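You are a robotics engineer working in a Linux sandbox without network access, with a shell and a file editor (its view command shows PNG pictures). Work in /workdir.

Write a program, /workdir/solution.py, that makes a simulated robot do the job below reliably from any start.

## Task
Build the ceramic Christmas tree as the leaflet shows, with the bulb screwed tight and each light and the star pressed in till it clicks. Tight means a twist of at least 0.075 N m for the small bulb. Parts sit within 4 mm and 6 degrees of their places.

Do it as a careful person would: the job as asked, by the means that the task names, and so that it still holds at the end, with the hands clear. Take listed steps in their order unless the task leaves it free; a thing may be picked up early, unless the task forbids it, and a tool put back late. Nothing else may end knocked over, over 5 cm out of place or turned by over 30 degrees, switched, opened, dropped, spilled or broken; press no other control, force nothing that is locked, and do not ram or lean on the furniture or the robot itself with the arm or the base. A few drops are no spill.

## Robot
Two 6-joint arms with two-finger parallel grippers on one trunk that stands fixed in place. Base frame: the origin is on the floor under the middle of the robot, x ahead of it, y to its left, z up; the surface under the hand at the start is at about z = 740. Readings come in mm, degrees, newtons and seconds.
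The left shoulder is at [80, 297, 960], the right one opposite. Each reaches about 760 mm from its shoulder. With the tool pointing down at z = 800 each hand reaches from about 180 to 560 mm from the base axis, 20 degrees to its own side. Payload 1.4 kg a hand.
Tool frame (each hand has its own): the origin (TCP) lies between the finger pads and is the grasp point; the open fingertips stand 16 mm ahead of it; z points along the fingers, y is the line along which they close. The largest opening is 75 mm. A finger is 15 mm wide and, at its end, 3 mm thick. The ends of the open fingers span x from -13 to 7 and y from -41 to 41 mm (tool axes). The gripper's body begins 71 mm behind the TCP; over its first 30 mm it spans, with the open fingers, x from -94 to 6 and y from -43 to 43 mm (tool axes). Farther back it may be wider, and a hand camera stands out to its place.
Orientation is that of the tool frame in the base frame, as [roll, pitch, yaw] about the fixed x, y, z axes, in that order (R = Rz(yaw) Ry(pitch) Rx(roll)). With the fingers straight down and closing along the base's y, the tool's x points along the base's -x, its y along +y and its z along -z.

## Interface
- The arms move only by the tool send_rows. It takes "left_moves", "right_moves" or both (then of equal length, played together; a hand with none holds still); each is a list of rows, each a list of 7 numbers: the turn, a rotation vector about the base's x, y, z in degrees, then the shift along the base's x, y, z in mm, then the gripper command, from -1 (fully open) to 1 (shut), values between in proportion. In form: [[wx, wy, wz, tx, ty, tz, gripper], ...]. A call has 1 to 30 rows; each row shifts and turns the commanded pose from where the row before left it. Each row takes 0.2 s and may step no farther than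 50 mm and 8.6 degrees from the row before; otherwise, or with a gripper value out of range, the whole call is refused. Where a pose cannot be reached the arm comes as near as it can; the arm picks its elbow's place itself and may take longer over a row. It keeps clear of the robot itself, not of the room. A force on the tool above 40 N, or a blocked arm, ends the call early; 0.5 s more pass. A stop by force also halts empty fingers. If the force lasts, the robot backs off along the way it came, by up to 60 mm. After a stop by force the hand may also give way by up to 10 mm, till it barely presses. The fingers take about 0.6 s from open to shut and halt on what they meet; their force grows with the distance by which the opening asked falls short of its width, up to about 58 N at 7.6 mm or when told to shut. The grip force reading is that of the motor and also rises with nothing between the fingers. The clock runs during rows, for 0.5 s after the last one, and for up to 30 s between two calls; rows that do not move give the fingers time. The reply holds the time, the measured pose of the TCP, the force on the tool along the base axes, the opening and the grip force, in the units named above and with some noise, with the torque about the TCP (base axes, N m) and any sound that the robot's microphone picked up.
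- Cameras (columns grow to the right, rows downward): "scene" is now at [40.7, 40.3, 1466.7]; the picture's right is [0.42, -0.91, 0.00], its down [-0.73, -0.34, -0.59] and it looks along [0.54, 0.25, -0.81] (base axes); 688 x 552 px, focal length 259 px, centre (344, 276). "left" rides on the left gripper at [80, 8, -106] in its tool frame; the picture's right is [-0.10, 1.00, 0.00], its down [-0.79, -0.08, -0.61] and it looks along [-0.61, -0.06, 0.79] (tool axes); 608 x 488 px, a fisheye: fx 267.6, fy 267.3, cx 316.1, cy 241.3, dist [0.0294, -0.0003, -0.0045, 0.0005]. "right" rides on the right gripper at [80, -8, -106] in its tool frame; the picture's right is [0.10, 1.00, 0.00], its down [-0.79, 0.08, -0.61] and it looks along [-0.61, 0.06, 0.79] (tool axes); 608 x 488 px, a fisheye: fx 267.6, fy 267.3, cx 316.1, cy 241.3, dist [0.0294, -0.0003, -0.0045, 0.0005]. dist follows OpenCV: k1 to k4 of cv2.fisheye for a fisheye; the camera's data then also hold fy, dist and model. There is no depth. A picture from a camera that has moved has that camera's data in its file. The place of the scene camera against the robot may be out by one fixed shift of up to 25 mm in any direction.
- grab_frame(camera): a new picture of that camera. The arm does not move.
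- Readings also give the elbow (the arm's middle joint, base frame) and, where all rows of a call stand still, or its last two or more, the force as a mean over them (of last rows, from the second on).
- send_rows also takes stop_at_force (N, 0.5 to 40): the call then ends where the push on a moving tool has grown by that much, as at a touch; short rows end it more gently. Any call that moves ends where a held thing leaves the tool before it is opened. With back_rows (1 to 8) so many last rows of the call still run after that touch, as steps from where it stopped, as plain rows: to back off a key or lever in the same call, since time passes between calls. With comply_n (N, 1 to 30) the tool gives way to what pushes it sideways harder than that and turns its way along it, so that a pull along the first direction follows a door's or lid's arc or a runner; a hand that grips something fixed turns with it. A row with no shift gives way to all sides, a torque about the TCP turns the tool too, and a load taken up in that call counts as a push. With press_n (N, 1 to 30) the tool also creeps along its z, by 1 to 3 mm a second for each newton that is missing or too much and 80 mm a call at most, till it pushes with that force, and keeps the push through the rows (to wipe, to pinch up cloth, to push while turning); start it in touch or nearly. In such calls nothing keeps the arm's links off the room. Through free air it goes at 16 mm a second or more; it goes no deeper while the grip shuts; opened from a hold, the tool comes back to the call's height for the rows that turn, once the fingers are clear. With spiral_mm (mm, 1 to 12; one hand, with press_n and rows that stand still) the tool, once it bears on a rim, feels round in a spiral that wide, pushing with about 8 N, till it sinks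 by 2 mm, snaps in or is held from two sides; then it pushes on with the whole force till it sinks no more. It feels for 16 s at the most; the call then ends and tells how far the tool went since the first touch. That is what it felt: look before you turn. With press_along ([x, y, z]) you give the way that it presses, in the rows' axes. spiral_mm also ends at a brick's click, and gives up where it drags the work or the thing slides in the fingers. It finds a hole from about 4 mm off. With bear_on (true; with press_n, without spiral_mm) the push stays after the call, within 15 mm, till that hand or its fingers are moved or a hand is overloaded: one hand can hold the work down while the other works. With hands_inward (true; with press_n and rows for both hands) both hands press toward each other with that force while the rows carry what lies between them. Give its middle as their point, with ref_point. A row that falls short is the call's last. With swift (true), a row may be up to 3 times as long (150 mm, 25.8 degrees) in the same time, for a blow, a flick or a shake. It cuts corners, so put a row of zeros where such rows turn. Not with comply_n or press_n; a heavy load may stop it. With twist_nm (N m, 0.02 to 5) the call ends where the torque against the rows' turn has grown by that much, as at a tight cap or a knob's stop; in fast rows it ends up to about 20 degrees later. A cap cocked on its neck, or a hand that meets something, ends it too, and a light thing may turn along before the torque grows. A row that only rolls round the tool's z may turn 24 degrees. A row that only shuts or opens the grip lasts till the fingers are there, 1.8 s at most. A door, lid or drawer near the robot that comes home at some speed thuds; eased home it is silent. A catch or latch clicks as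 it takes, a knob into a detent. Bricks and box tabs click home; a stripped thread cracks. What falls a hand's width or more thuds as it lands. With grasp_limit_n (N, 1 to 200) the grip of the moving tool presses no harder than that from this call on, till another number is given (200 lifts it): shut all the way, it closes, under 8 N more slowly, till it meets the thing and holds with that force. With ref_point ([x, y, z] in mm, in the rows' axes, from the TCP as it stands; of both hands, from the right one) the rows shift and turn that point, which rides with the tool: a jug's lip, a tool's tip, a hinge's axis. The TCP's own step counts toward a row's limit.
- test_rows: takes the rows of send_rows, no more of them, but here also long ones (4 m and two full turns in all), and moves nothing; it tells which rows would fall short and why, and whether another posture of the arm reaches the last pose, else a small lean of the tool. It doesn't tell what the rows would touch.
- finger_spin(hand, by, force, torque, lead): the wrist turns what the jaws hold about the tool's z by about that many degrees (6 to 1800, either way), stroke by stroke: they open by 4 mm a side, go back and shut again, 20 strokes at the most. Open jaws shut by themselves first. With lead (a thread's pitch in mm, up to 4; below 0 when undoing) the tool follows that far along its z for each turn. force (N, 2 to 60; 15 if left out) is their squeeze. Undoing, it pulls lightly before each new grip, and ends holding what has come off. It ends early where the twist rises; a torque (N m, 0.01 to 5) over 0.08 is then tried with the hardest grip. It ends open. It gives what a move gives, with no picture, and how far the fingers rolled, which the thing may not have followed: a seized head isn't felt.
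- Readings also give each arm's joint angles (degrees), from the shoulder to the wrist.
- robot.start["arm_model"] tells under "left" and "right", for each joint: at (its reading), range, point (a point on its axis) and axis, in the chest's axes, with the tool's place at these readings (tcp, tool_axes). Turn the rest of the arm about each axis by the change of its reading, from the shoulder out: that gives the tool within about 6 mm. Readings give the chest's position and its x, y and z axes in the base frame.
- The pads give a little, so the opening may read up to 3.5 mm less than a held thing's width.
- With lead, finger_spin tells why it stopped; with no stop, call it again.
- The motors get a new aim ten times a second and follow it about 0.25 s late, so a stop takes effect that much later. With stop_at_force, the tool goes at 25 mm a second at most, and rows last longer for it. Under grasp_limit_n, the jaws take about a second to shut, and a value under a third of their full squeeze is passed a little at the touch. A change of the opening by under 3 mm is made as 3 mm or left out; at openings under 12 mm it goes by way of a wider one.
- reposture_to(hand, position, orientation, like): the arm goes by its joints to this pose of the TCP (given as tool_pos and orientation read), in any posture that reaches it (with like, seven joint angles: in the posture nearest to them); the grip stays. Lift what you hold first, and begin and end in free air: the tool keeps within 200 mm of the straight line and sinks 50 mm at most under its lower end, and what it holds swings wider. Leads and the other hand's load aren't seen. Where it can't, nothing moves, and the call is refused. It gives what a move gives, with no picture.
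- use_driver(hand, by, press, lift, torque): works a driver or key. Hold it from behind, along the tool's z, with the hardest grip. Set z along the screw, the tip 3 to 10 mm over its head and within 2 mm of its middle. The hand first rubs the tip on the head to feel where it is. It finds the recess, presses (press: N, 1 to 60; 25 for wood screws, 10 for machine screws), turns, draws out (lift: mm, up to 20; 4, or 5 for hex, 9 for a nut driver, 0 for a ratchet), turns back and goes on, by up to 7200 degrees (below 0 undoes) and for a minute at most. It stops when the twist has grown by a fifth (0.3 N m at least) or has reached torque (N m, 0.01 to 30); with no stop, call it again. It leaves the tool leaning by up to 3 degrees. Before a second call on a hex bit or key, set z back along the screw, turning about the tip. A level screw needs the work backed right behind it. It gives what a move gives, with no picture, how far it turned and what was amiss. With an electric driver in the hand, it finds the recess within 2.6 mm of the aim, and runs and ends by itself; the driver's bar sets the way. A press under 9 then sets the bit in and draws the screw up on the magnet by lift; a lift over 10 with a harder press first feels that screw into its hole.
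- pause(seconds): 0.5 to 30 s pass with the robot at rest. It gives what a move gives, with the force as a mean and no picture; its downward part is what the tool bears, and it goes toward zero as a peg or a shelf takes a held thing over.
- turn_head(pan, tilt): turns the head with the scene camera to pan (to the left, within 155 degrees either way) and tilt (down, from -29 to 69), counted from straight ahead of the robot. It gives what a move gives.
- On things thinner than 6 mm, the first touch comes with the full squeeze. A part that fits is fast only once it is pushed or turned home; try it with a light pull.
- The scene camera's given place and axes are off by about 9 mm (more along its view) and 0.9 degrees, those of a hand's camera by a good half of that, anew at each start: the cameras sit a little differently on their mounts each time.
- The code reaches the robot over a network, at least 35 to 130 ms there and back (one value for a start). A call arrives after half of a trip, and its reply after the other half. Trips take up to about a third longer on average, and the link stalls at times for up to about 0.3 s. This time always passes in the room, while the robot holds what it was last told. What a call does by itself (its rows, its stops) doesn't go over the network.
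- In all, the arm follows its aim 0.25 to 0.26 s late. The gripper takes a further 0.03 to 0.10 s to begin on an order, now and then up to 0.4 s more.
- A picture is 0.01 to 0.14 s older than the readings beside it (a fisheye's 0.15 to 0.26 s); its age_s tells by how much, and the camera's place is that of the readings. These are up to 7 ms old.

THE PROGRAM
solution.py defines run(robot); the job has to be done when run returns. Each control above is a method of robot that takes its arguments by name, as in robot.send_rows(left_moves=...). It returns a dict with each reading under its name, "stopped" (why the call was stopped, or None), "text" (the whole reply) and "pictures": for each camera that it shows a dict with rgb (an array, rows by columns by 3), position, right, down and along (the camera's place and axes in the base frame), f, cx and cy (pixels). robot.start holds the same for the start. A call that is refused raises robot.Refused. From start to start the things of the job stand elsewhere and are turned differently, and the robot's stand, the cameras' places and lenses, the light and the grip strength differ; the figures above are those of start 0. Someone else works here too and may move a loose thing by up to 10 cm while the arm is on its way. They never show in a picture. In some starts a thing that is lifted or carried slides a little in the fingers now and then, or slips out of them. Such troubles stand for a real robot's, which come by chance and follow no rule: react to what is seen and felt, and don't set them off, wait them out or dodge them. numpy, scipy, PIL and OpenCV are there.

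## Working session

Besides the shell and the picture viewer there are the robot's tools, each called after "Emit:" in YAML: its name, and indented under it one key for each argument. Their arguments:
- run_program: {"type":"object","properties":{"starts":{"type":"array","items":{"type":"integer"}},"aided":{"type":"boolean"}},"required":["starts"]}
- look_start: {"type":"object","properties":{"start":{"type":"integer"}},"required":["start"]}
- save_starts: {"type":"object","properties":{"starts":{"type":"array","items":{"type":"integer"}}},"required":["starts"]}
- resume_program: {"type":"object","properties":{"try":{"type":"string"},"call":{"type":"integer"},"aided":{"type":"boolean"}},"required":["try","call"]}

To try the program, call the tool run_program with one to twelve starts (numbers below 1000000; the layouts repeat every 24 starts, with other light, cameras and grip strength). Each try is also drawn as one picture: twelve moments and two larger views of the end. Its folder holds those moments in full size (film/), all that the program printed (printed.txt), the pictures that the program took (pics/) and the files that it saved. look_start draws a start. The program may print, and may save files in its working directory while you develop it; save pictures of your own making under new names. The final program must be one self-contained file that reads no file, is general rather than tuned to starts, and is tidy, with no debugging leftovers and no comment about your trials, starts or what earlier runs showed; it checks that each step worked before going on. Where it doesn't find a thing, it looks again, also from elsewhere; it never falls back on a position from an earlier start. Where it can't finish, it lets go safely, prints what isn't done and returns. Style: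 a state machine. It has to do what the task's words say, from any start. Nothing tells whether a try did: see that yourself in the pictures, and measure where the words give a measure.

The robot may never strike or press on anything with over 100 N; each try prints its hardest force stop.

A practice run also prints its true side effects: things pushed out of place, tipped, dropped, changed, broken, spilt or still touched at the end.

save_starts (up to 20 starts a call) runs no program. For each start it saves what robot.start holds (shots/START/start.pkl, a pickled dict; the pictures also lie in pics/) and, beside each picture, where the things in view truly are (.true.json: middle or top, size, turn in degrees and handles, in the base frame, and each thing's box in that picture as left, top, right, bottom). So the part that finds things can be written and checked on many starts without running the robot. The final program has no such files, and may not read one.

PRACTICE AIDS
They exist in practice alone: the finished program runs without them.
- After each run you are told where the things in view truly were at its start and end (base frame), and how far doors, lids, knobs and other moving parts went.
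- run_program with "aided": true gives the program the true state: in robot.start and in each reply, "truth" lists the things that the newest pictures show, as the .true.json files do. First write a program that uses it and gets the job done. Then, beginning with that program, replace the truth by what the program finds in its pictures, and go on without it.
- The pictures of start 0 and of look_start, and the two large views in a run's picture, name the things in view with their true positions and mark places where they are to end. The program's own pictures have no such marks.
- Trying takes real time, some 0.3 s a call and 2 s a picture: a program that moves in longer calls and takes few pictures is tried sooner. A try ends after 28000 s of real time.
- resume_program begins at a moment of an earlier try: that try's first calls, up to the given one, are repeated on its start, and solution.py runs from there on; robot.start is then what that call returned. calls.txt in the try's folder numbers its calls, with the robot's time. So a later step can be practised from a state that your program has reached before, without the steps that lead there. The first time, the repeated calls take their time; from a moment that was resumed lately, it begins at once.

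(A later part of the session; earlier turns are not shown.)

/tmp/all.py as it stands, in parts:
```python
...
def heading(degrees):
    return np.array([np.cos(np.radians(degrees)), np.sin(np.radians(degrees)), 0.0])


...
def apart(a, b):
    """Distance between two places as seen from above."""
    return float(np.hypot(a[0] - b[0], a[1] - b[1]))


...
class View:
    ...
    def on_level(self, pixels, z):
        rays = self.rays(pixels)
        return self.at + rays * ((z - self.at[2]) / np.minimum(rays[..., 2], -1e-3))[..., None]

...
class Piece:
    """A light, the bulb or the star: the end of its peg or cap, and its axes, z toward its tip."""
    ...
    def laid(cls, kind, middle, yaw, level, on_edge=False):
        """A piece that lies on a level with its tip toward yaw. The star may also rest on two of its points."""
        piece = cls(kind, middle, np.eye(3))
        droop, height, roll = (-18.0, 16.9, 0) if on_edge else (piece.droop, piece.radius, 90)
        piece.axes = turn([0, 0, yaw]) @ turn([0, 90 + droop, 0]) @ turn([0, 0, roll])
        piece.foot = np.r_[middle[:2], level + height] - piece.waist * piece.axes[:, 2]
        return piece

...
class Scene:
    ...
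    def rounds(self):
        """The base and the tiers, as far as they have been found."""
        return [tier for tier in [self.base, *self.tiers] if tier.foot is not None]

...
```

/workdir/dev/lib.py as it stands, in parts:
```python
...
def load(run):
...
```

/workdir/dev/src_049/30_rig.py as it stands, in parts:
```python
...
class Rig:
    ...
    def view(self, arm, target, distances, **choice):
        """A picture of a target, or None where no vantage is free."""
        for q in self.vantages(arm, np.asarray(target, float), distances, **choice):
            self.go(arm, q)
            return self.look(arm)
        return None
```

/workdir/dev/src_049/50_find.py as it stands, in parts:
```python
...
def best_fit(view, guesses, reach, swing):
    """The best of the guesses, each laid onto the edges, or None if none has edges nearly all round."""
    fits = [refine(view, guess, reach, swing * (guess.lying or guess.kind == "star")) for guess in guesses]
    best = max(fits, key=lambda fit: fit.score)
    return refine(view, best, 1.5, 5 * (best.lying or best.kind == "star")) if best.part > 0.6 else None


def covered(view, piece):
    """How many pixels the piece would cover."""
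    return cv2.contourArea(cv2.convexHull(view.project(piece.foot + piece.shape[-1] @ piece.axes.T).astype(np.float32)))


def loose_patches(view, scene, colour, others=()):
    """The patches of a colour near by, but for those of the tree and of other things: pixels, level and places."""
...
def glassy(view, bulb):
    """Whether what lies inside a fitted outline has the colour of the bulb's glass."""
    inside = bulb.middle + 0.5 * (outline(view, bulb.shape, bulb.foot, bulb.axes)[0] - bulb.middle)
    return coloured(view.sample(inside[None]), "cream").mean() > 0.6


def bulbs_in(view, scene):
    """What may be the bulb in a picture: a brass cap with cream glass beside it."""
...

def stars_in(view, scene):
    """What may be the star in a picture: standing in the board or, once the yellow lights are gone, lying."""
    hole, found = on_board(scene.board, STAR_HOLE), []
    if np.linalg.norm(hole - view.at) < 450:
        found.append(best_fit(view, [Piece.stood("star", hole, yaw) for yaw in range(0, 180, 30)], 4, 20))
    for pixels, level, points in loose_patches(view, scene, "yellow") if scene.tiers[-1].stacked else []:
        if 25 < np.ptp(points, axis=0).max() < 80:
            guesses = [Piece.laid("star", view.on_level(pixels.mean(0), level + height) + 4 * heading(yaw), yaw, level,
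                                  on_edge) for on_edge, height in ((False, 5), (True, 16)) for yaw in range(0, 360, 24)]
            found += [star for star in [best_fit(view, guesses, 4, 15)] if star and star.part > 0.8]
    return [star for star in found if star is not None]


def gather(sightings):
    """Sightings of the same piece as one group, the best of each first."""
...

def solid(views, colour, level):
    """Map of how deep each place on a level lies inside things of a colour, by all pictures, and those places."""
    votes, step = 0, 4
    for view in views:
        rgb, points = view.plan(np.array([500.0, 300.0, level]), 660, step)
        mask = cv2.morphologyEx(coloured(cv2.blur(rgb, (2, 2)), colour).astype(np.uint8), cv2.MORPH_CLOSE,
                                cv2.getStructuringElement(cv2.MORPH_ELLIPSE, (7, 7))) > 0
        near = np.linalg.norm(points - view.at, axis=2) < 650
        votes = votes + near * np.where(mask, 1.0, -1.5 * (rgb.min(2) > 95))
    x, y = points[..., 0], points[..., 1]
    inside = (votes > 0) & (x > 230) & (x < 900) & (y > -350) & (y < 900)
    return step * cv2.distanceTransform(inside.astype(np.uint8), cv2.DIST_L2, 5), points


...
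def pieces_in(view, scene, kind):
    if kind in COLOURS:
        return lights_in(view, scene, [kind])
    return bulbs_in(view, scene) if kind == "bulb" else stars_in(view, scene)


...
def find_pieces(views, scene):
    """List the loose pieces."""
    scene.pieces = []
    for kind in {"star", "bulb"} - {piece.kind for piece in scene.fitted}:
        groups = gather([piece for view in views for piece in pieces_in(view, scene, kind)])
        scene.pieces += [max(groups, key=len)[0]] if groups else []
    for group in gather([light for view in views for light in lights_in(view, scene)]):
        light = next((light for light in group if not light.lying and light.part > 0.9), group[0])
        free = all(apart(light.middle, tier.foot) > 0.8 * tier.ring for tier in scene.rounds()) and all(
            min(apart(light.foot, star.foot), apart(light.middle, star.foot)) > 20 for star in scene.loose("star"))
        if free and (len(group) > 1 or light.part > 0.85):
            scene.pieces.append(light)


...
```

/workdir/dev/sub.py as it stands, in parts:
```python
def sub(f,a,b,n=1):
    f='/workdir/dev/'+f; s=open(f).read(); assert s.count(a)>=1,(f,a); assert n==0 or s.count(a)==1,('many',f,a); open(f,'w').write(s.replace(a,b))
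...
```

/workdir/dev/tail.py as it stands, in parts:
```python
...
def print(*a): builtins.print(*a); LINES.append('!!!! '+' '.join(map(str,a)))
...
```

```bash
cd /workdir/dev; cat > /tmp/e.py <<'E'
from sub import *
sub('src/50_find.py','''def stars_in(view, scene):''','''def glasses_in(view, scene):
    """What may be the bulb where its glass hides its cap. The white sockets of the tiers look much the same."""
    found = []
    for pixels, level, _ in loose_patches(view, scene, "cream"):
        middle = view.on_level(pixels.mean(0), level + 11)
        guesses = [Piece.laid("bulb", middle - 3 * heading(yaw), yaw, level) for yaw in range(0, 360, 30)]
        free = all(apart(middle, tier.foot) > tier.ring + 30 for tier in scene.rounds())
        if free and 0.5 < len(pixels) / covered(view, guesses[0]) < 1.6:
            found.append(best_fit(view, guesses, 5, 20))
    return [bulb for bulb in found if bulb is not None and bulb.part > 0.85 and glassy(view, bulb)]


def stars_in(view, scene):''')
sub('src/50_find.py','''def solid(views, colour, level):''','''def surest(sightings):
    """A list of the one piece that the most pictures show well. It is empty if there are no sightings."""
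    groups = sorted(gather(sightings), key=lambda group: -len({piece.view for piece in group}) * group[0].part ** 8)
    return [group[0] for group in groups[:1]]


def solid(views, colour, level):''')
sub('src/50_find.py','''    scene.pieces = []
    for kind in {"star", "bulb"} - {piece.kind for piece in scene.fitted}:
        groups = gather([piece for view in views for piece in pieces_in(view, scene, kind)])
        scene.pieces += [max(groups, key=len)[0]] if groups else []
''','''    scene.pieces, fitted = [], [piece.kind for piece in scene.fitted]
    if "bulb" not in fitted:
        scene.pieces += (surest([bulb for view in views for bulb in bulbs_in(view, scene) if bulb.part > 0.85])
                         or surest([bulb for view in views for bulb in glasses_in(view, scene)]))
    if "star" not in fitted:
        scene.pieces += surest([star for view in views for star in stars_in(view, scene)])
''')
E
cp /tmp/e.py e.py; python3 e.py; cat > t.py <<'E'
from plot import *
for run in sorted(glob.glob('/workdir/runs/048_*')):
    run=os.path.basename(run); b,V,S=load(run)
    last={}; prev=None; out=[]
    for e in V.entries:
        T={t['name']:t for t in e['truth'] if 'tier' in t['name'] or 'base' in t['name']}
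        last.update(T)
        if len(last)==4 and 'small tree tier' in T:
            B=np.array(last['tree base']['centre'])
            d=[np.array(last[k]['centre'])[:2]-B[:2] for k in('large tree tier','small tree tier')]
            if np.linalg.norm(d[1])<10:
                s='%s:%s%s'%(e['state'][:3],d[0].astype(int).tolist(),d[1].astype(int).tolist())
                if s!=prev: out.append(s.replace(' ','')); prev=s
    print(run,round(b.station),' '.join(out))
print([t for t in V.entries[-1]['truth']][:2])
E
python3 t.py; sed -n 130,286p src/30_rig.py
```

```text
048_start212 -128 sta:[1,-1][0,-2] pre:[1,-1][-1,-1] pre:[0,-1][-1,0] lig:[0,-1][-1,0] lig:[0,-1][-1,1] pre:[0,-1][-1,1] pre:[0,0][-2,1] lig:[0,0][-2,1] pre:[0,0][-1,1] pre:[-1,1][-3,3] lig:[-1,1][-3,3] lig:[-1,1][-2,3] pre:[-1,1][-2,3] pre:[-1,1][-3,3] lig:[-1,1][-3,3] sta:[-1,1][-2,3] sta:[-1,1][-3,0] ins:[-1,1][-2,1]
048_start213 -144 sta:[-1,0][2,1] pre:[-1,0][-3,2] pre:[-1,0][-4,2] lig:[-1,0][-4,2] pre:[0,0][0,1] pre:[0,0][-1,3] lig:[0,1][-1,3] lig:[0,1][-2,3] pre:[0,1][0,1] pre:[0,1][-1,3] lig:[0,1][-1,3] pre:[0,1][-1,3] pre:[0,1][-1,4] lig:[0,1][-1,4] sta:[0,1][-1,3] sta:[0,1][-2,1] ins:[0,1][-1,2]
048_start214 -122 sta:[-1,1][4,0] pre:[-1,1][-1,0] pre:[-1,1][-3,2] lig:[-1,1][-3,2] pre:[-1,1][-3,2] lig:[-1,1][-3,2] pre:[-1,1][-3,2] lig:[-1,1][-3,2] sur:[1,-1][3,-1] pre:[1,-1][3,-1] lig:[1,-1][3,-1] pre:[1,0][3,-1] pre:[1,0][-1,1] lig:[1,0][-1,1] lig:[1,0][-1,2] sta:[1,0][-1,2] sta:[1,0][-1,1] sta:[1,0][-1,2] sur:[1,0][0,2] sta:[1,0][0,2] sur:[1,0][0,2] sta:[1,0][0,2] sur:[1,0][0,2]
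048_start215 -143 sta:[-1,0][0,0] pre:[-1,0][-3,1] pre:[-1,0][-6,4] lig:[-1,0][-5,4] lig:[-1,0][-5,3] pre:[-1,0][-3,1] pre:[-1,0][-4,4] lig:[-1,0][-4,4] lig:[-1,1][-4,4] pre:[-1,1][-3,2] pre:[-1,1][-3,4] lig:[-1,1][-3,4] pre:[-1,1][-2,2] pre:[-1,1][-3,4] lig:[-1,1][-3,4] lig:[-1,0][-3,3] sta:[-1,0][-2,3] sta:[-1,0][-3,1] ins:[-1,0][-4,1]
048_start216 -125 sta:[-1,0][-2,0] pre:[-1,0][-3,-1] pre:[-1,0][-3,0] lig:[-1,0][-3,0] pre:[-1,0][-3,0] lig:[-1,0][-3,0] pre:[-1,0][-3,0] pre:[-1,0][-3,1] lig:[-1,0][-3,1] pre:[-1,0][-3,1] pre:[-1,0][-3,2] lig:[-1,0][-3,1] sta:[-1,0][-2,1] sta:[-1,0][-3,-1] ins:[-1,0][-2,1]
048_start217 -128 sta:[1,1][3,1] pre:[1,1][2,1] pre:[1,1][1,1] lig:[1,1][1,1] pre:[1,1][1,1] pre:[1,1][0,2] lig:[1,1][0,2] pre:[1,1][1,2] pre:[1,1][0,3] lig:[1,1][0,3] lig:[1,1][0,4] lig:[1,1][0,3] pre:[1,1][0,3] pre:[1,1][0,4] lig:[1,2][0,4] lig:[1,1][0,3] sta:[1,1][0,3] sta:[1,1][1,1] sta:[1,1][1,2] sta:[1,1][0,0] ins:[1,1][0,1]
048_start218 -131 sta:[0,1][3,0] pre:[0,1][-2,0] pre:[0,1][-2,1] lig:[0,1][-2,1] pre:[0,1][-2,1] pre:[0,1][-2,3] lig:[0,1][-2,3] lig:[0,1][-1,3] pre:[0,1][-1,3] pre:[0,1][-2,3] lig:[0,1][-2,3] pre:[0,1][-1,3] pre:[0,1][0,2] pre:[0,1][-1,3] lig:[0,1][-1,3] sta:[0,1][-1,3] sta:[0,1][-1,4] sta:[0,2][-1,3] sta:[0,2][-2,2] ins:[0,1][-1,2]
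048_start219 -144 sta:[-1,0][-2,1] pre:[-1,0][-1,0] pre:[-1,0][-2,1] lig:[-1,0][-2,1] pre:[-1,0][-1,0] pre:[-1,0][-1,2] lig:[-1,0][-1,2] pre:[-1,0][-1,2] pre:[-1,0][-1,3] lig:[-1,0][-1,3] pre:[-1,0][0,2] lig:[-1,0][0,2] lig:[-1,0][1,2] sta:[-1,0][1,2] sta:[-1,0][-2,0] ins:[-1,0][-3,-1]
048_start220 -122 sta:[-1,1][0,1] pre:[-1,1][-2,2] pre:[-1,1][-5,3] lig:[-1,1][-5,3] pre:[-1,1][-2,2] pre:[-1,1][-7,4] lig:[-1,1][-7,4] pre:[-1,1][-3,2] pre:[-1,1][-4,4] lig:[-1,1][-4,4] lig:[0,1][-3,4] pre:[-1,1][-1,1] pre:[-1,1][-4,4] lig:[-1,1][-4,4] lig:[-1,0][-4,3] sta:[-1,0][-2,2] sta:[-1,0][-4,-1] ins:[-1,0][-3,-1]
048_start221 -127 sta:[2,0][3,0] pre:[2,0][0,0] pre:[1,0][0,0] lig:[1,0][-1,0] pre:[1,0][-1,0] pre:[1,0][-1,2] lig:[1,0][-1,2] pre:[1,0][-1,2] pre:[-2,2][-3,4] lig:[-2,2][-3,4] lig:[-2,1][-3,3] pre:[-2,1][-3,3] pre:[-2,1][-4,3] lig:[-2,1][-3,3] lig:[-1,1][-2,3] sta:[-1,1][-2,3] sta:[-1,1][-3,1] ins:[-1,1][-2,0]
048_start222 -130 sta:[-1,1][-3,3] pre:[-1,1][-4,2] pre:[-1,1][-5,2] lig:[-1,1][-5,2] pre:[-1,1][-5,1] pre:[-1,1][-4,3] lig:[-1,1][-4,3] pre:[-1,1][-4,3] pre:[-1,1][-4,4] lig:[-1,1][-4,4] lig:[-2,1][-4,4] pre:[-2,1][-4,4] pre:[-2,1][-4,5] lig:[-2,1][-4,5] sta:[-2,1][-4,4] sta:[-2,1][-5,2] ins:[-1,1][-3,2]
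048_start223 -131 sta:[-1,1][0,3] pre:[-1,1][-2,2] lig:[-1,1][-2,2] lig:[-1,1][-3,2] pre:[-1,1][-2,2] lig:[-1,1][-2,2] lig:[-1,0][-3,1] pre:[-1,0][-2,1] pre:[-2,1][-2,3] lig:[-2,1][-2,3] pre:[-2,1][-1,1] pre:[-2,1][-3,3] lig:[-2,1][-3,3] lig:[-2,1][-2,3] sta:[-2,1][-2,3] sta:[-2,1][-4,1] ins:[-2,0][-4,-1]
[{'name': 'tree base', 'centre': [451.0, 161.0, 763.0], 'size': [144.0, 144.0, 47.0], 'yaw': -45.0, 'tilt': 0, 'foot_top_z': [740.0, 787.0]}, {'name': 'large tree tier', 'centre': [449.0, 161.0, 811.0], 'size': [192.0, 168.0, 72.0], 'yaw': 48.0, 'tilt': 0, 'foot_top_z': [775.0, 847.0]}]
        if free and arm.q[2] > 4 * STRAIGHT:
            for way, lag in arm.lag.items():
                lag += np.where(side == way, 0.4 * np.clip(angles[-1] - arm.q, -1, 1), 0)

    def drive(self, arm, point, stages, speed=10.0):
        """Go through stages of a shift from where the push began and a downward force on a point of the tool.

        The aim runs ahead by what motors and links give under that force, so the tool keeps its line and its lean.
        """
        if arm.push is None:
            arm.push = Push(arm.q.copy(), arm.aim - arm.q, point, np.zeros(3))
        position, rotation = arm.pose(arm.push.start)
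        aims = [arm.aim]
        for by, force in stages:
            begin, q = self.track(arm, [(position, rotation), (position + by, rotation)], arm.push.start)
            goal = arm.push.start + arm.push.lag + q - begin
            goal += arm.torques(q, -force * UP, point) * (1 / STIFFNESS + YIELD)
            aims += self.steps(arm, aims[-1], goal, speed if force > 5 or not force else 4.0)
        arm.push = arm.push._replace(by=np.array(by))
        self.play(arm, aims[1:], 1)

    def press(self, arm, force, point=PAD):
        """Bear down on a point of the tool just where it has come to stand."""
        arm.push = Push(arm.q - YIELD * (arm.aim - arm.q) * STIFFNESS, 0.0, point, np.zeros(3))
        self.drive(arm, point, [(np.zeros(3), force)])

    def ease(self, arm):
        """Take a push off."""
        if arm.push:
            self.drive(arm, arm.push.point, [(arm.push.by, 0)], 15.0)
        arm.push = None

    def jaws(self, arm, gap, force=200.0):
        """Open or shut the fingers to a gap, pressing no harder than force. Returns the gap reached."""
        arm.grip = float(np.clip(1 - gap / 37.5, -1, 1))
        if self.send(arm, [], 4, grasp_limit_n=force):
            self.play(arm, [], 4, grasp_limit_n=force)
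        return arm.gap

    def release(self, arm, gap, back=0.0):
        """Take any push off, open the fingers and draw them away."""
        self.ease(arm)
        self.jaws(arm, gap)
        arm.let_go()
        self.shift(arm, 30 * UP - back * arm.pose()[1][:, 2], 15)

    def leave_tree(self, arm):
        """Let go of the tree, if that is what the hand holds."""
        if isinstance(arm.held, Tier) and arm.held.stacked:
            self.release(arm, arm.held.berth)

    def route(self, arm, goal, obstacles):
        """Joint angles by way of which the arm comes clear to a goal, or None."""
        nodes, loaded = [arm.q, goal, self.rest(arm)], isinstance(arm.held, Piece)
        for q, far in ((arm.q, goal), (goal, arm.q)):
            position, rotation = arm.pose(q)
            inward, onward = unit(np.r_[(arm.foot - position)[:2], 0]), np.r_[(arm.pose(far)[0] - position)[:2], 0]
            ways = [up * UP + back * inward for up, back in ASIDE + LOW_ASIDE * loaded]
            nodes += [arm.solve(position + way, rotation, q, 1 + 2 * loaded) for way in [*ways, 0.5 * onward]]
            nodes.append(np.r_[q[0], self.rest(arm)[1:]])
        nodes = [q for q in nodes if q is not None]
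        bodies = [arm.body(q) for q in nodes]
        rooms, heights = [obstacles.room(body) for body in bodies[:2]], [arm.pose(q)[0][2] for q in nodes]
        level = max(heights[:2])

        def length(a, b):
            return np.linalg.norm((a - b)[:, :3], axis=1).max()

        def clear(i, j):
            for share in np.linspace(1, 0, 2 + int(length(bodies[i], bodies[j]) / 15), endpoint=False):
                body = arm.body(nodes[i] + share * (nodes[j] - nodes[i]))
                needed = min(25, *[room - 3 + 0.1 * length(body, end) for room, end in zip(rooms, bodies)])
                if obstacles.room(body) < needed:
                    return False
            return True

        queue, reached = [(0.0, 0.0, [0])], set()
        while queue:
            _, cost, path = heapq.heappop(queue)
            if path[-1] in reached or (len(path) > 1 and not clear(*path[-2:])):
                continue
            if path[-1] == 1:
                return [nodes[k] for k in path[1:]]
            reached.add(path[-1])
            for k in set(range(len(nodes))) - reached:
                further = cost + 20 + length(bodies[path[-1]], bodies[k]) + 3 * loaded * max(heights[k] - level, 0)
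                heapq.heappush(queue, (further + length(bodies[k], bodies[1]), further, path + [k]))
        return None

    @staticmethod
    def rest(arm):
        """Motor angles at which the arm is out of the other's way."""
        yaw = 35 * arm.side
        return arm.solve(np.r_[arm.foot[:2], 1010] + 250 * heading(yaw), attitude(yaw, 15))

    def park(self, arm):
        if isinstance(arm.held, Piece):
            raise Trouble(f"the hand with the {arm.held.name} is in the other's way")
        self.go(arm, self.rest(arm), insist=False)

    def reset(self, arm):
        self.park(arm)
        self.pin(arm)

    def pin(self, arm):
        """Give the arm its aim outright: a stop or a spin leaves it unknown where exactly the aim lies."""
        position, rotation = arm.forward(arm.aim)
        self.call("reposture_to", hand=arm.name, position=position.tolist(),
                  orientation=Rotation.from_matrix(rotation).as_euler("xyz", degrees=True).tolist(),
                  like=np.insert(arm.aim, 2, 0).tolist())
        arm.forget_lag()

    def make_way(self, arm, angles):
        """Park the other arm if it stands where this one is to be."""
        other = self.other(arm)
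        if min(between_arms(arm.body(q), other.body(other.q)) for q in angles) < 25:
            self.park(other)

    def go(self, arm, goal, insist=True):
        """Travel to the given motor angles. To insist is to park the other arm where that is needed."""
        other = self.other(arm)
        self.leave_tree(arm)
        obstacles = self.scene.obstacles(arm.held, other.held if isinstance(other.held, Piece) else None)
        if insist:
            self.make_way(arm, [goal])
        path = self.route(arm, goal, obstacles.plus(arm=other.body(other.q)))
        if path is None and insist:
            self.park(other)
            path = self.route(arm, goal, obstacles.plus(arm=other.body(other.q)))
        if path is None:
            raise Trouble(f"the {arm.name} arm finds no clear way")
        self.follow(arm, path, 30.0 if arm.held else 45.0, 5, ease=1.8)

    def hover(self, arm, pose, *rises, insist=True):
        """Travel to a place straight above a pose, by the first of the rises that is well within reach. Returns it."""
        rise = next((rise for rise in rises if arm.solve(pose[0] + rise * UP, pose[1], spare=3) is not None), rises[-1])
        self.go(arm, self.track(arm, [(pose[0] + rise * UP, pose[1])], arm.home)[0], insist)
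        return rise

    def vantages(self, arm, target, distances, yaws=either_way(25, 50, 80), pitches=(15, 30, 0, 45)):
        """Motor angles at which the camera has a free view of a target below the fingers."""
        obstacles = self.scene.obstacles(arm.held)
        screens = Obstacles(obstacles.things, [])
        for distance, yaw, pitch in itertools.product(distances, yaws, pitches):
            rotation = attitude(bearing(target - arm.foot) + yaw, pitch)
            camera = target - distance * unit(rotation @ [-0.22, 0, 1])
            q = arm.solve(camera - rotation @ arm.mount()[0], rotation, spare=7)
            if q is not None and obstacles.room(arm.body(q)) > 25:
                if screens.room(balls(((*camera, 0), (*(target + 70 * unit(camera - target)), 0), 15))) > 0:
                    yield q

    def view(self, arm, target, distances, **choice):
        """A picture of a target, or None where no vantage is free."""
        for q in self.vantages(arm, np.asarray(target, float), distances, **choice):
            self.go(arm, q)
            return self.look(arm)
        return None
```

```bash
cd /workdir; for d in $(ls runs | tail -70 | head -46); do echo "$d $(stat -c %y runs/$d/printed.txt 2>/dev/null| cut -c12-19) $(head -1 runs/$d/log.txt 2>/dev/null | cut -c1-40) | $(tail -1 runs/$d/log.txt 2>/dev/null | cut -c1-120)"; done; cat dev/resume.py; cat dev/d.sh; ls dev/ex; cat dev/ex/guard.py; sed -n 1,130p dev/src/30_rig.py
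```

```text
043_start136 15:47:59    0 == calibrate t 0.0 real 0 |   72 end plan real 265 {'send_rows': (42, 118), 'grab_frame': (30, 60)}
043_start137 15:48:22    0 == calibrate t 0.0 real 0 |   71 end plan real 251 {'send_rows': (41, 118), 'grab_frame': (30, 59)}
043_start138 15:48:08    0 == calibrate t 0.0 real 0 |   70 end plan real 240 {'send_rows': (40, 103), 'grab_frame': (30, 60)}
043_start139 15:47:20    0 == calibrate t 0.0 real 0 |   69 end plan real 261 {'send_rows': (39, 119), 'grab_frame': (30, 63)}
043_start140 15:48:05    0 == calibrate t 0.0 real 0 |   70 end plan real 268 {'send_rows': (40, 114), 'grab_frame': (30, 59)}
043_start141 15:47:16    0 == calibrate t 0.0 real 0 |   70 end plan real 255 {'send_rows': (40, 117), 'grab_frame': (30, 61)}
043_start142 15:47:59    0 == calibrate t 0.0 real 0 |   71 end plan real 267 {'send_rows': (41, 116), 'grab_frame': (30, 58)}
043_start143 15:47:35    0 == calibrate t 0.0 real 0 |   72 end plan real 272 {'send_rows': (42, 128), 'grab_frame': (30, 60)}
043_start144 15:47:58    0 == calibrate t 0.0 real 0 |   70 end plan real 266 {'send_rows': (40, 113), 'grab_frame': (30, 60)}
044_start135 16:12:48   69 == plan t 143.0 real 0 |  113 end None real 96 {'send_rows': (26, 74), 'grab_frame': (12, 17), 'reposture_to': (6, 5)}
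045_start145 17:50:41    0 == calibrate t 0.0 real 0 | 1406 end recover real 5068 {'send_rows': (1018, 4135), 'grab_frame': (353, 590), 'reposture_to': (29, 24), 'finger_spin'
045_start146 17:47:59    0 == calibrate t 0.0 real 0 | 1311 end recover real 4820 {'send_rows': (972, 3964), 'grab_frame': (308, 542), 'reposture_to': (25, 21), 'finger_spin':
045_start147 17:35:43    0 == calibrate t 0.0 real 0 | 1192 end recover real 4082 {'send_rows': (848, 3284), 'grab_frame': (319, 522), 'reposture_to': (19, 12), 'finger_spin':
045_start148 16:41:06    0 == calibrate t 0.0 real 0 |  337 end recover real 891 {'send_rows': (220, 485), 'grab_frame': (96, 166), 'reposture_to': (15, 10), 'finger_spin': (6
045_start150 17:47:38    0 == calibrate t 0.0 real 0 | 1246 end recover real 4883 {'send_rows': (907, 4017), 'grab_frame': (312, 547), 'reposture_to': (21, 16), 'finger_spin':
045_start152 17:33:51    0 == calibrate t 0.0 real 0 | 1126 end recover real 3973 {'send_rows': (828, 3247), 'grab_frame': (275, 455), 'reposture_to': (17, 13), 'finger_spin':
045_start157 16:34:55    0 == calibrate t 0.0 real 0 |  184 end choose real 523 {'send_rows': (127, 327), 'grab_frame': (55, 103), 'reposture_to': (2, 1)}
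045_start158 17:06:09    0 == calibrate t 0.0 real 0 |  697 end recover real 2353 {'send_rows': (526, 1850), 'grab_frame': (156, 272), 'reposture_to': (9, 6), 'finger_spin': (
045_start159 16:34:36    0 == calibrate t 0.0 real 0 |  154 end choose real 462 {'send_rows': (110, 268), 'grab_frame': (44, 86)}
045_start161 16:40:50    0 == calibrate t 0.0 real 0 |  295 end recover real 830 {'send_rows': (217, 506), 'grab_frame': (65, 117), 'reposture_to': (7, 4), 'finger_spin': (6, 
045_start164 16:46:47    0 == calibrate t 0.0 real 0 |  437 end recover real 1191 {'send_rows': (293, 742), 'grab_frame': (123, 212), 'reposture_to': (15, 10), 'finger_spin': 
045_start166 16:35:10    0 == calibrate t 0.0 real 0 |  179 end choose real 451 {'send_rows': (126, 268), 'grab_frame': (51, 96), 'reposture_to': (2, 1)}
046_start168 20:24:38    0 == calibrate t 0.0 real 0 | 1109 end None real 5397 {'send_rows': (803, 4412), 'grab_frame': (291, 671), 'reposture_to': (9, 9), 'finger_spin': (6, 
046_start173 19:29:48    0 == calibrate t 0.0 real 0 |  576 end recover real 2154 {'send_rows': (407, 1540), 'grab_frame': (146, 312), 'reposture_to': (17, 15), 'finger_spin':
046_start175 20:21:03    0 == calibrate t 0.0 real 0 | 1066 end None real 5270 {'send_rows': (766, 4300), 'grab_frame': (283, 620), 'reposture_to': (11, 11), 'finger_spin': (6
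046_start177 20:03:27    0 == calibrate t 0.0 real 0 |  959 end recover real 4173 {'send_rows': (703, 3354), 'grab_frame': (235, 481), 'reposture_to': (15, 14), 'finger_spin':
046_start178 19:58:06    0 == calibrate t 0.0 real 0 | 1005 end recover real 3850 {'send_rows': (718, 2978), 'grab_frame': (256, 522), 'reposture_to': (25, 22), 'finger_spin':
046_start179 20:02:06    0 == calibrate t 0.0 real 0 |  959 end recover real 4133 {'send_rows': (675, 3240), 'grab_frame': (255, 536), 'reposture_to': (23, 23), 'finger_spin':
046_start180 20:26:13    0 == calibrate t 0.0 real 0 | 1352 end choose real 5491 {'send_rows': (930, 4310), 'grab_frame': (393, 756), 'reposture_to': (23, 20), 'finger_spin': 
046_start184 20:22:18    0 == calibrate t 0.0 real 0 | 1072 end None real 5346 {'send_rows': (784, 4421), 'grab_frame': (273, 598), 'reposture_to': (9, 9), 'finger_spin': (6, 
046_start186 20:25:02    0 == calibrate t 0.0 real 0 | 1066 end inspect real 5510 {'send_rows': (784, 4570), 'grab_frame': (267, 598), 'reposture_to': (9, 7), 'finger_spin': (
046_start187 19:10:10    0 == calibrate t 0.0 real 0 |  279 end recover real 925 {'send_rows': (178, 503), 'grab_frame': (87, 195), 'reposture_to': (11, 10), 'finger_spin': (3
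046_start189 20:22:04    0 == calibrate t 0.0 real 0 | 1267 end recover real 5241 {'send_rows': (897, 4209), 'grab_frame': (339, 656), 'reposture_to': (25, 22), 'finger_spin':
046_start191 19:23:40    0 == calibrate t 0.0 real 0 |  513 end recover real 1784 {'send_rows': (360, 1182), 'grab_frame': (130, 265), 'reposture_to': (17, 18), 'finger_spin':
047_start200 22:29:12    0 == calibrate t 0.0 real 0 | 1288 end recover real 5408 {'send_rows': (893, 4313), 'grab_frame': (365, 693), 'reposture_to': (24, 21), 'finger_spin':
047_start201 22:11:35    0 == calibrate t 0.0 real 0 | 1085 end recover real 4351 {'send_rows': (763, 3424), 'grab_frame': (292, 549), 'reposture_to': (24, 21), 'finger_spin':
047_start202 22:29:44    0 == calibrate t 0.0 real 0 | 1022 end None real 5393 {'send_rows': (735, 4470), 'grab_frame': (273, 602), 'finger_spin': (6, 139), 'reposture_to': (8
047_start203 22:18:52    0 == calibrate t 0.0 real 0 |  914 end None real 4790 {'send_rows': (675, 3956), 'grab_frame': (227, 502), 'finger_spin': (6, 141), 'reposture_to': (6
047_start204 22:18:33    0 == calibrate t 0.0 real 0 |  969 end None real 4683 {'send_rows': (702, 3862), 'grab_frame': (255, 499), 'finger_spin': (6, 148), 'reposture_to': (6
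047_start205 22:21:53    0 == calibrate t 0.0 real 0 | 1011 end None real 4921 {'send_rows': (731, 4045), 'grab_frame': (268, 555), 'finger_spin': (6, 140), 'reposture_to': (6
047_start206 22:24:18    0 == calibrate t 0.0 real 0 | 1026 end None real 5064 {'send_rows': (730, 4144), 'grab_frame': (282, 584), 'finger_spin': (6, 150), 'reposture_to': (8
047_start207 22:06:09    0 == calibrate t 0.0 real 0 | 1089 end recover real 4024 {'send_rows': (767, 3058), 'grab_frame': (296, 566), 'reposture_to': (20, 16), 'finger_spin':
047_start208 22:18:24    0 == calibrate t 0.0 real 0 |  954 end None real 4672 {'send_rows': (700, 3905), 'grab_frame': (242, 455), 'finger_spin': (6, 138), 'reposture_to': (6
047_start209 22:23:21    0 == calibrate t 0.0 real 0 | 1055 end None real 5008 {'send_rows': (761, 4104), 'grab_frame': (280, 582), 'reposture_to': (8, 10), 'finger_spin': (6,
047_start210 22:26:05    0 == calibrate t 0.0 real 0 | 1077 end None real 5132 {'send_rows': (771, 4237), 'grab_frame': (292, 566), 'finger_spin': (6, 135), 'reposture_to': (8
047_start211 22:19:25    0 == calibrate t 0.0 real 0 | 1024 end None real 4732 {'send_rows': (733, 3873), 'grab_frame': (275, 532), 'finger_spin': (6, 139), 'reposture_to': (1
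# resume.py run call [stop-expression] : dev build that resumes at the last state boundary at or before call
import sys,glob,pickle,base64,subprocess
d=sorted(glob.glob(f'/workdir/runs/{sys.argv[1]}*'),key=len)[0]; S=pickle.load(open(d+'/log.pkl','rb'))['states']
n=max(k for k in S if k!='end' and k<=int(sys.argv[2]))
open('/tmp/res.py','w').write(f'RESUME=({n},{S[n][0]!r},{base64.b64encode(S[n][1])!r})\n'+(f'def STOP(b,state): return {sys.argv[3]}\n' if len(sys.argv)>3 else ''))
subprocess.run(['/workdir/dev/d.sh','/tmp/res.py']); print(d,n,S[n][0])
#!/bin/bash
# d.sh [extra.py ...] : development build
cd /workdir; dev/build.sh dev/tail.py "$@"
d1.py
e1.py
e10.py
e11.py
e12.py
e13.py
e14.py
e15.py
e16.py
e17.py
e18.py
e19.py
e2.py
e3.py
e4.py
e5.py
e6.py
e7.py
e8.py
e9.py
fix038.py
guard.py
skip.py
stop0.py
stop1.py

T0=time.time()
def STOP(b,state): return time.time()-T0>8400


# ---------------------------------------------------------------- motion

class Trouble(Exception):
    """A step went wrong in a way that a new attempt may mend."""


class Moved(Trouble):
    """A thing was seen to lie otherwise than was planned for."""


class Stuck(Trouble):
    """No grasp is left to try, so those that have failed get another chance."""


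Push = collections.namedtuple("Push", "start lag point by")
# Ways round things: up, and toward the arm's foot. What may slip from the fingers has more low ways to choose from.
ASIDE = ((50, 0), (40, 60), (0, 70), (130, 20), (110, 130), (230, 90))
LOW_ASIDE = ((25, 0), (20, 40), (75, 0), (70, 70), (25, 120), (100, 60), (165, 60))


class Rig:
    """Both arms and their cameras, driven in true coordinates and clear of what the scene holds."""

    def __init__(self, robot, scene):
        self.robot, self.scene, self.clicked = robot, scene, False
        self.left, self.right = Arm("left", robot.start), Arm("right", robot.start)
        self.arms = (self.left, self.right)

    def other(self, arm):
        return self.right if arm is self.left else self.left

    def call(self, control, **arguments):
        """Use one of the robot's controls and take in the reply."""
        try:
            reply = getattr(self.robot, control)(**arguments)
        except self.robot.Refused as refusal:
            raise Trouble(f"{control} was refused: {refusal}")
        if "left_tool_pos" in reply:
            for arm in self.arms:
                arm.read(reply)
        self.clicked |= any("heard" in line and ("snap" in line or "click" in line)
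                            for line in reply["text"].splitlines())
        return reply

    def look(self, arm):
        return View(self.call("grab_frame", camera=arm.name)["pictures"][arm.name], arm)

    def send(self, arm, aims, still, **options):
        """Lead the arm's aim through joint angles, one row each. Returns why it was stopped, or None."""
        poses = [arm.forward(q) for q in [arm.aim, *aims]]
        rows = [[*map(float, turn_of(b[1] @ a[1].T)), *map(float, b[0] - a[0]), arm.grip]
                for a, b in zip(poses, poses[1:] + poses[-1:] * still)]
        for first in range(0, len(rows), 30):
            reply = self.call("send_rows", **{arm.name + "_moves": rows[first:first + 30]}, **options)
            if reply["stopped"] or "out of reach" in reply["text"]:
                for halted in self.arms if "now the measured" in (reply["stopped"] or "") else [arm]:
                    halted.aim, halted.push = halted.q.copy(), None
                return reply["stopped"] or "out of reach"
        arm.aim = np.array([arm.aim, *aims][-1])
        return None

    def play(self, arm, aims, still=2, **options):
        """The same, but an arm that has met something goes back the way it came, and any stop is trouble."""
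        way = [arm.aim, *aims]
        fault = self.send(arm, aims, still, **options)
        if fault:
            passed = way[:np.argmin([np.linalg.norm(q - arm.q) for q in way])][::-1]
            if passed and "left the tool" not in fault:
                self.send(arm, self.steps(arm, arm.q, passed[0], 15.0) + passed[1:], 2)
            raise Trouble(f"the {arm.name} arm was stopped: {fault}")

    @staticmethod
    def steps(arm, a, b, speed, ease=1.0):
        """Joint angles from a to b, in steps of at most speed mm that shrink toward the end with an ease over 1."""
        count = 1
        while True:
            path = [b + (a - b) * (1 - k / count) ** ease for k in range(count + 1)]
            poses = [arm.forward(q) for q in path]
            worst = max(max(np.linalg.norm(u[0] - v[0]) / speed,
                            np.linalg.norm(turn_of(u[1] @ v[1].T)) / min(8.0, speed / 3))
                        for u, v in zip(poses, poses[1:]))
            if worst <= 1:
                return path[1:]
            count = max(count + 1, int(count * worst))

    def lead(self, arm, angles, sides, speed, still=2, ease=1.0):
        """Bring the motors through the given angles, aiming past each by its lag to that side and for the load."""
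        aims = [arm.aim]
        for k, (q, side) in enumerate(zip(angles, sides)):
            goal = q + np.where(side > 0, arm.lag[1], arm.lag[-1]) * np.abs(side)
            goal += arm.torques(q, arm.weight * UP) / STIFFNESS
            aims += self.steps(arm, aims[-1], goal, speed, ease if k == len(angles) - 1 else 1.0)
        self.play(arm, aims[1:], still)

    def follow(self, arm, angles, speed, still=2, ease=1.0):
        sides = [np.clip((b - a) / DEAD_BAND, -1, 1) for a, b in zip([arm.q, *angles], angles)]
        self.lead(arm, angles, sides, speed, still, ease)

    @staticmethod
    def track(arm, poses, q):
        """Motor angles along true poses that follow each other closely."""
        angles = []
        for position, rotation in poses:
            q = arm.solve(position, rotation, q)
            if q is None:
                raise Trouble(f"a pose lies out of the {arm.name} arm's reach")
            angles.append(q)
        return angles

    def shift(self, arm, by, speed=12.0):
        """Move the tool along a straight line, which at the end of its reach bends toward the arm's foot."""
        position, rotation = arm.pose()
        ways = [by + back * unit(np.r_[(arm.foot - position)[:2], 0]) for back in (0, 8, 20, 40)]
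        by = next((way for way in ways if arm.solve(position + way, rotation, arm.q) is not None), by)
        shares = np.linspace(0, 1, 2 + int(np.linalg.norm(by) / 15))[1:]
        self.follow(arm, self.track(arm, [(position + k * by, rotation) for k in shares], arm.q), speed, 1)

    def descend(self, arm, position, rotation, drop, speed=8.0, free=True):
        """Come straight down on a pose. Each joint arrives from the same side every time, which makes it exact.

        Where the tool ends in free air with the elbow well bent, what it falls short by is learnt as the joints' lag.
        """
        heights = np.linspace(drop, 0, 2 + int(drop / 15))
        angles = self.track(arm, [(position + h * UP, rotation) for h in heights], arm.q)
        side = np.where(angles[-1] - angles[-2] < -0.5 * DEAD_BAND, -1, 1)
        angles = [q - 1.5 * side * DEAD_BAND * h / drop for q, h in zip(angles, heights)]
        self.lead(arm, angles[:1] + angles, [-side] + [side] * len(heights), speed)
        if free and arm.q[2] > 4 * STRAIGHT:
```

```bash
cd /workdir/dev; cat > t.py <<'E'
from plot import *
for run in sorted(glob.glob('/workdir/runs/048_*'))+sorted(glob.glob('/workdir/runs/047_*')):
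    run=os.path.basename(run); b,V,S=load(run)
    last={}; out=[]
    def f():
        P=[np.array(last[k]['centre'])[:2] for k in('tree base','large tree tier','middle tree tier','small tree tier')]
        P[2]=P[2]-6.4*heading(last['middle tree tier']['yaw'])[:2]
        return ' '.join('%5.1f,%4.1f'%tuple(P[k+1]-P[k]) for k in range(3))+'  = %4.1f,%4.1f'%tuple(P[3]-P[0])
    first=None
    for e in V.entries:
        last.update({t['name']:t for t in e['truth']})
        if e['state']=='star' and first is None and len(last)>3: first=f()
    if first: print(run,round(b.station),first,' | ',f())
E
python3 t.py
```

```text
048_start212 -128  -1.0, 1.0  -0.9, 0.9  -0.1, 1.1  = -2.0, 3.0  |   -1.0, 1.0  -0.9,-0.1  -0.1, 0.1  = -2.0, 1.0
048_start213 -144   0.0, 1.0  -0.4, 1.1  -0.6, 0.9  = -1.0, 3.0  |    0.0, 1.0  -0.4, 1.1  -0.6,-0.1  = -1.0, 2.0
048_start214 -122   1.0, 0.0  -0.9, 0.6  -1.1, 1.4  = -1.0, 2.0  |    1.0, 0.0  -0.9, 0.6  -0.1, 1.4  =  0.0, 2.0
048_start215 -143  -1.0, 0.0  -1.2, 2.0   0.2, 1.0  = -2.0, 3.0  |   -1.0, 0.0  -2.2, 1.0  -0.8, 0.0  = -4.0, 1.0
048_start216 -125  -1.0, 0.0  -0.9, 1.0  -0.1,-0.0  = -2.0, 1.0  |   -1.0, 0.0  -0.9, 0.0  -0.1, 1.0  = -2.0, 1.0
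048_start217 -128   1.0, 1.0  -0.6, 0.3  -0.4, 1.7  =  0.0, 3.0  |    1.0, 1.0  -1.6,-0.7   0.6, 0.7  =  0.0, 1.0
048_start218 -131   0.0, 1.0  -0.5, 1.4  -0.5, 0.6  = -1.0, 3.0  |    0.0, 1.0  -1.5, 0.4   0.5, 0.6  = -1.0, 2.0
048_start219 -144  -1.0, 0.0   0.2, 0.8   1.8, 1.2  =  1.0, 2.0  |   -1.0, 0.0  -1.8,-1.2  -0.2, 0.2  = -3.0,-1.0
048_start220 -122  -1.0, 0.0  -1.3, 0.6   0.3, 1.4  = -2.0, 2.0  |   -1.0, 0.0  -1.4,-0.4  -0.6,-0.6  = -3.0,-1.0
048_start221 -127  -1.0, 1.0  -0.7, 1.2  -0.3, 0.8  = -2.0, 3.0  |   -1.0, 1.0  -0.6,-0.7  -0.4,-0.3  = -2.0, 0.0
048_start222 -130  -2.0, 1.0  -0.8, 1.8  -1.2, 1.2  = -4.0, 4.0  |   -1.0, 1.0  -1.8,-0.2  -0.2, 1.2  = -3.0, 2.0
048_start223 -131  -2.0, 1.0  -0.4, 0.4   0.4, 1.6  = -2.0, 3.0  |   -2.0, 0.0  -1.4, 0.4  -0.6,-1.4  = -4.0,-1.0
047_start202 -124  -1.0, 1.0  -1.0, 1.0   0.0, 0.0  = -2.0, 2.0  |   -1.0, 1.0  -1.0,-0.0   0.0,-1.0  = -2.0, 0.0
047_start203 -140  -1.0, 1.0  -0.5, 0.9  -1.5, 1.1  = -3.0, 3.0  |   -1.0, 1.0  -1.5, 0.9   0.5, 0.1  = -2.0, 2.0
047_start204 -129   0.0, 1.0  -1.5,-0.6  -0.5, 0.6  = -2.0, 1.0  |    0.0, 1.0  -1.4,-0.6  -0.6,-0.4  = -2.0, 0.0
047_start205 -127  -1.0, 0.0  -1.1, 1.1   1.1,-0.1  = -1.0, 1.0  |   -1.0, 0.0  -1.1, 1.1   0.1, 0.9  = -2.0, 2.0
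047_start206 -126  -1.0, 1.0  -0.9, 0.0  -1.1, 1.0  = -3.0, 2.0  |   -1.0, 1.0  -0.9,-0.9   0.9, 0.9  = -1.0, 1.0
047_start208 -127  -1.0, 1.0  -1.1, 0.6   0.1, 1.4  = -2.0, 3.0  |   -1.0, 1.0  -1.1, 0.6   0.1, 1.4  = -2.0, 3.0
047_start209 -124  -1.0, 1.0  -1.3, 1.2  -1.7, 0.8  = -4.0, 3.0  |   -1.0, 1.0  -2.2, 0.2  -0.8,-1.2  = -4.0, 0.0
047_start210 -142  -1.0, 1.0   0.1, 1.9  -1.1, 1.1  = -2.0, 4.0  |   -1.0, 1.0   0.1, 1.9  -0.1, 0.1  = -1.0, 3.0
047_start211 -143  -1.0, 1.0  -0.1, 1.1   0.1, 0.9  = -1.0, 3.0  |   -1.0, 1.0  -1.1, 0.1   0.1,-1.1  = -2.0, 0.0
```

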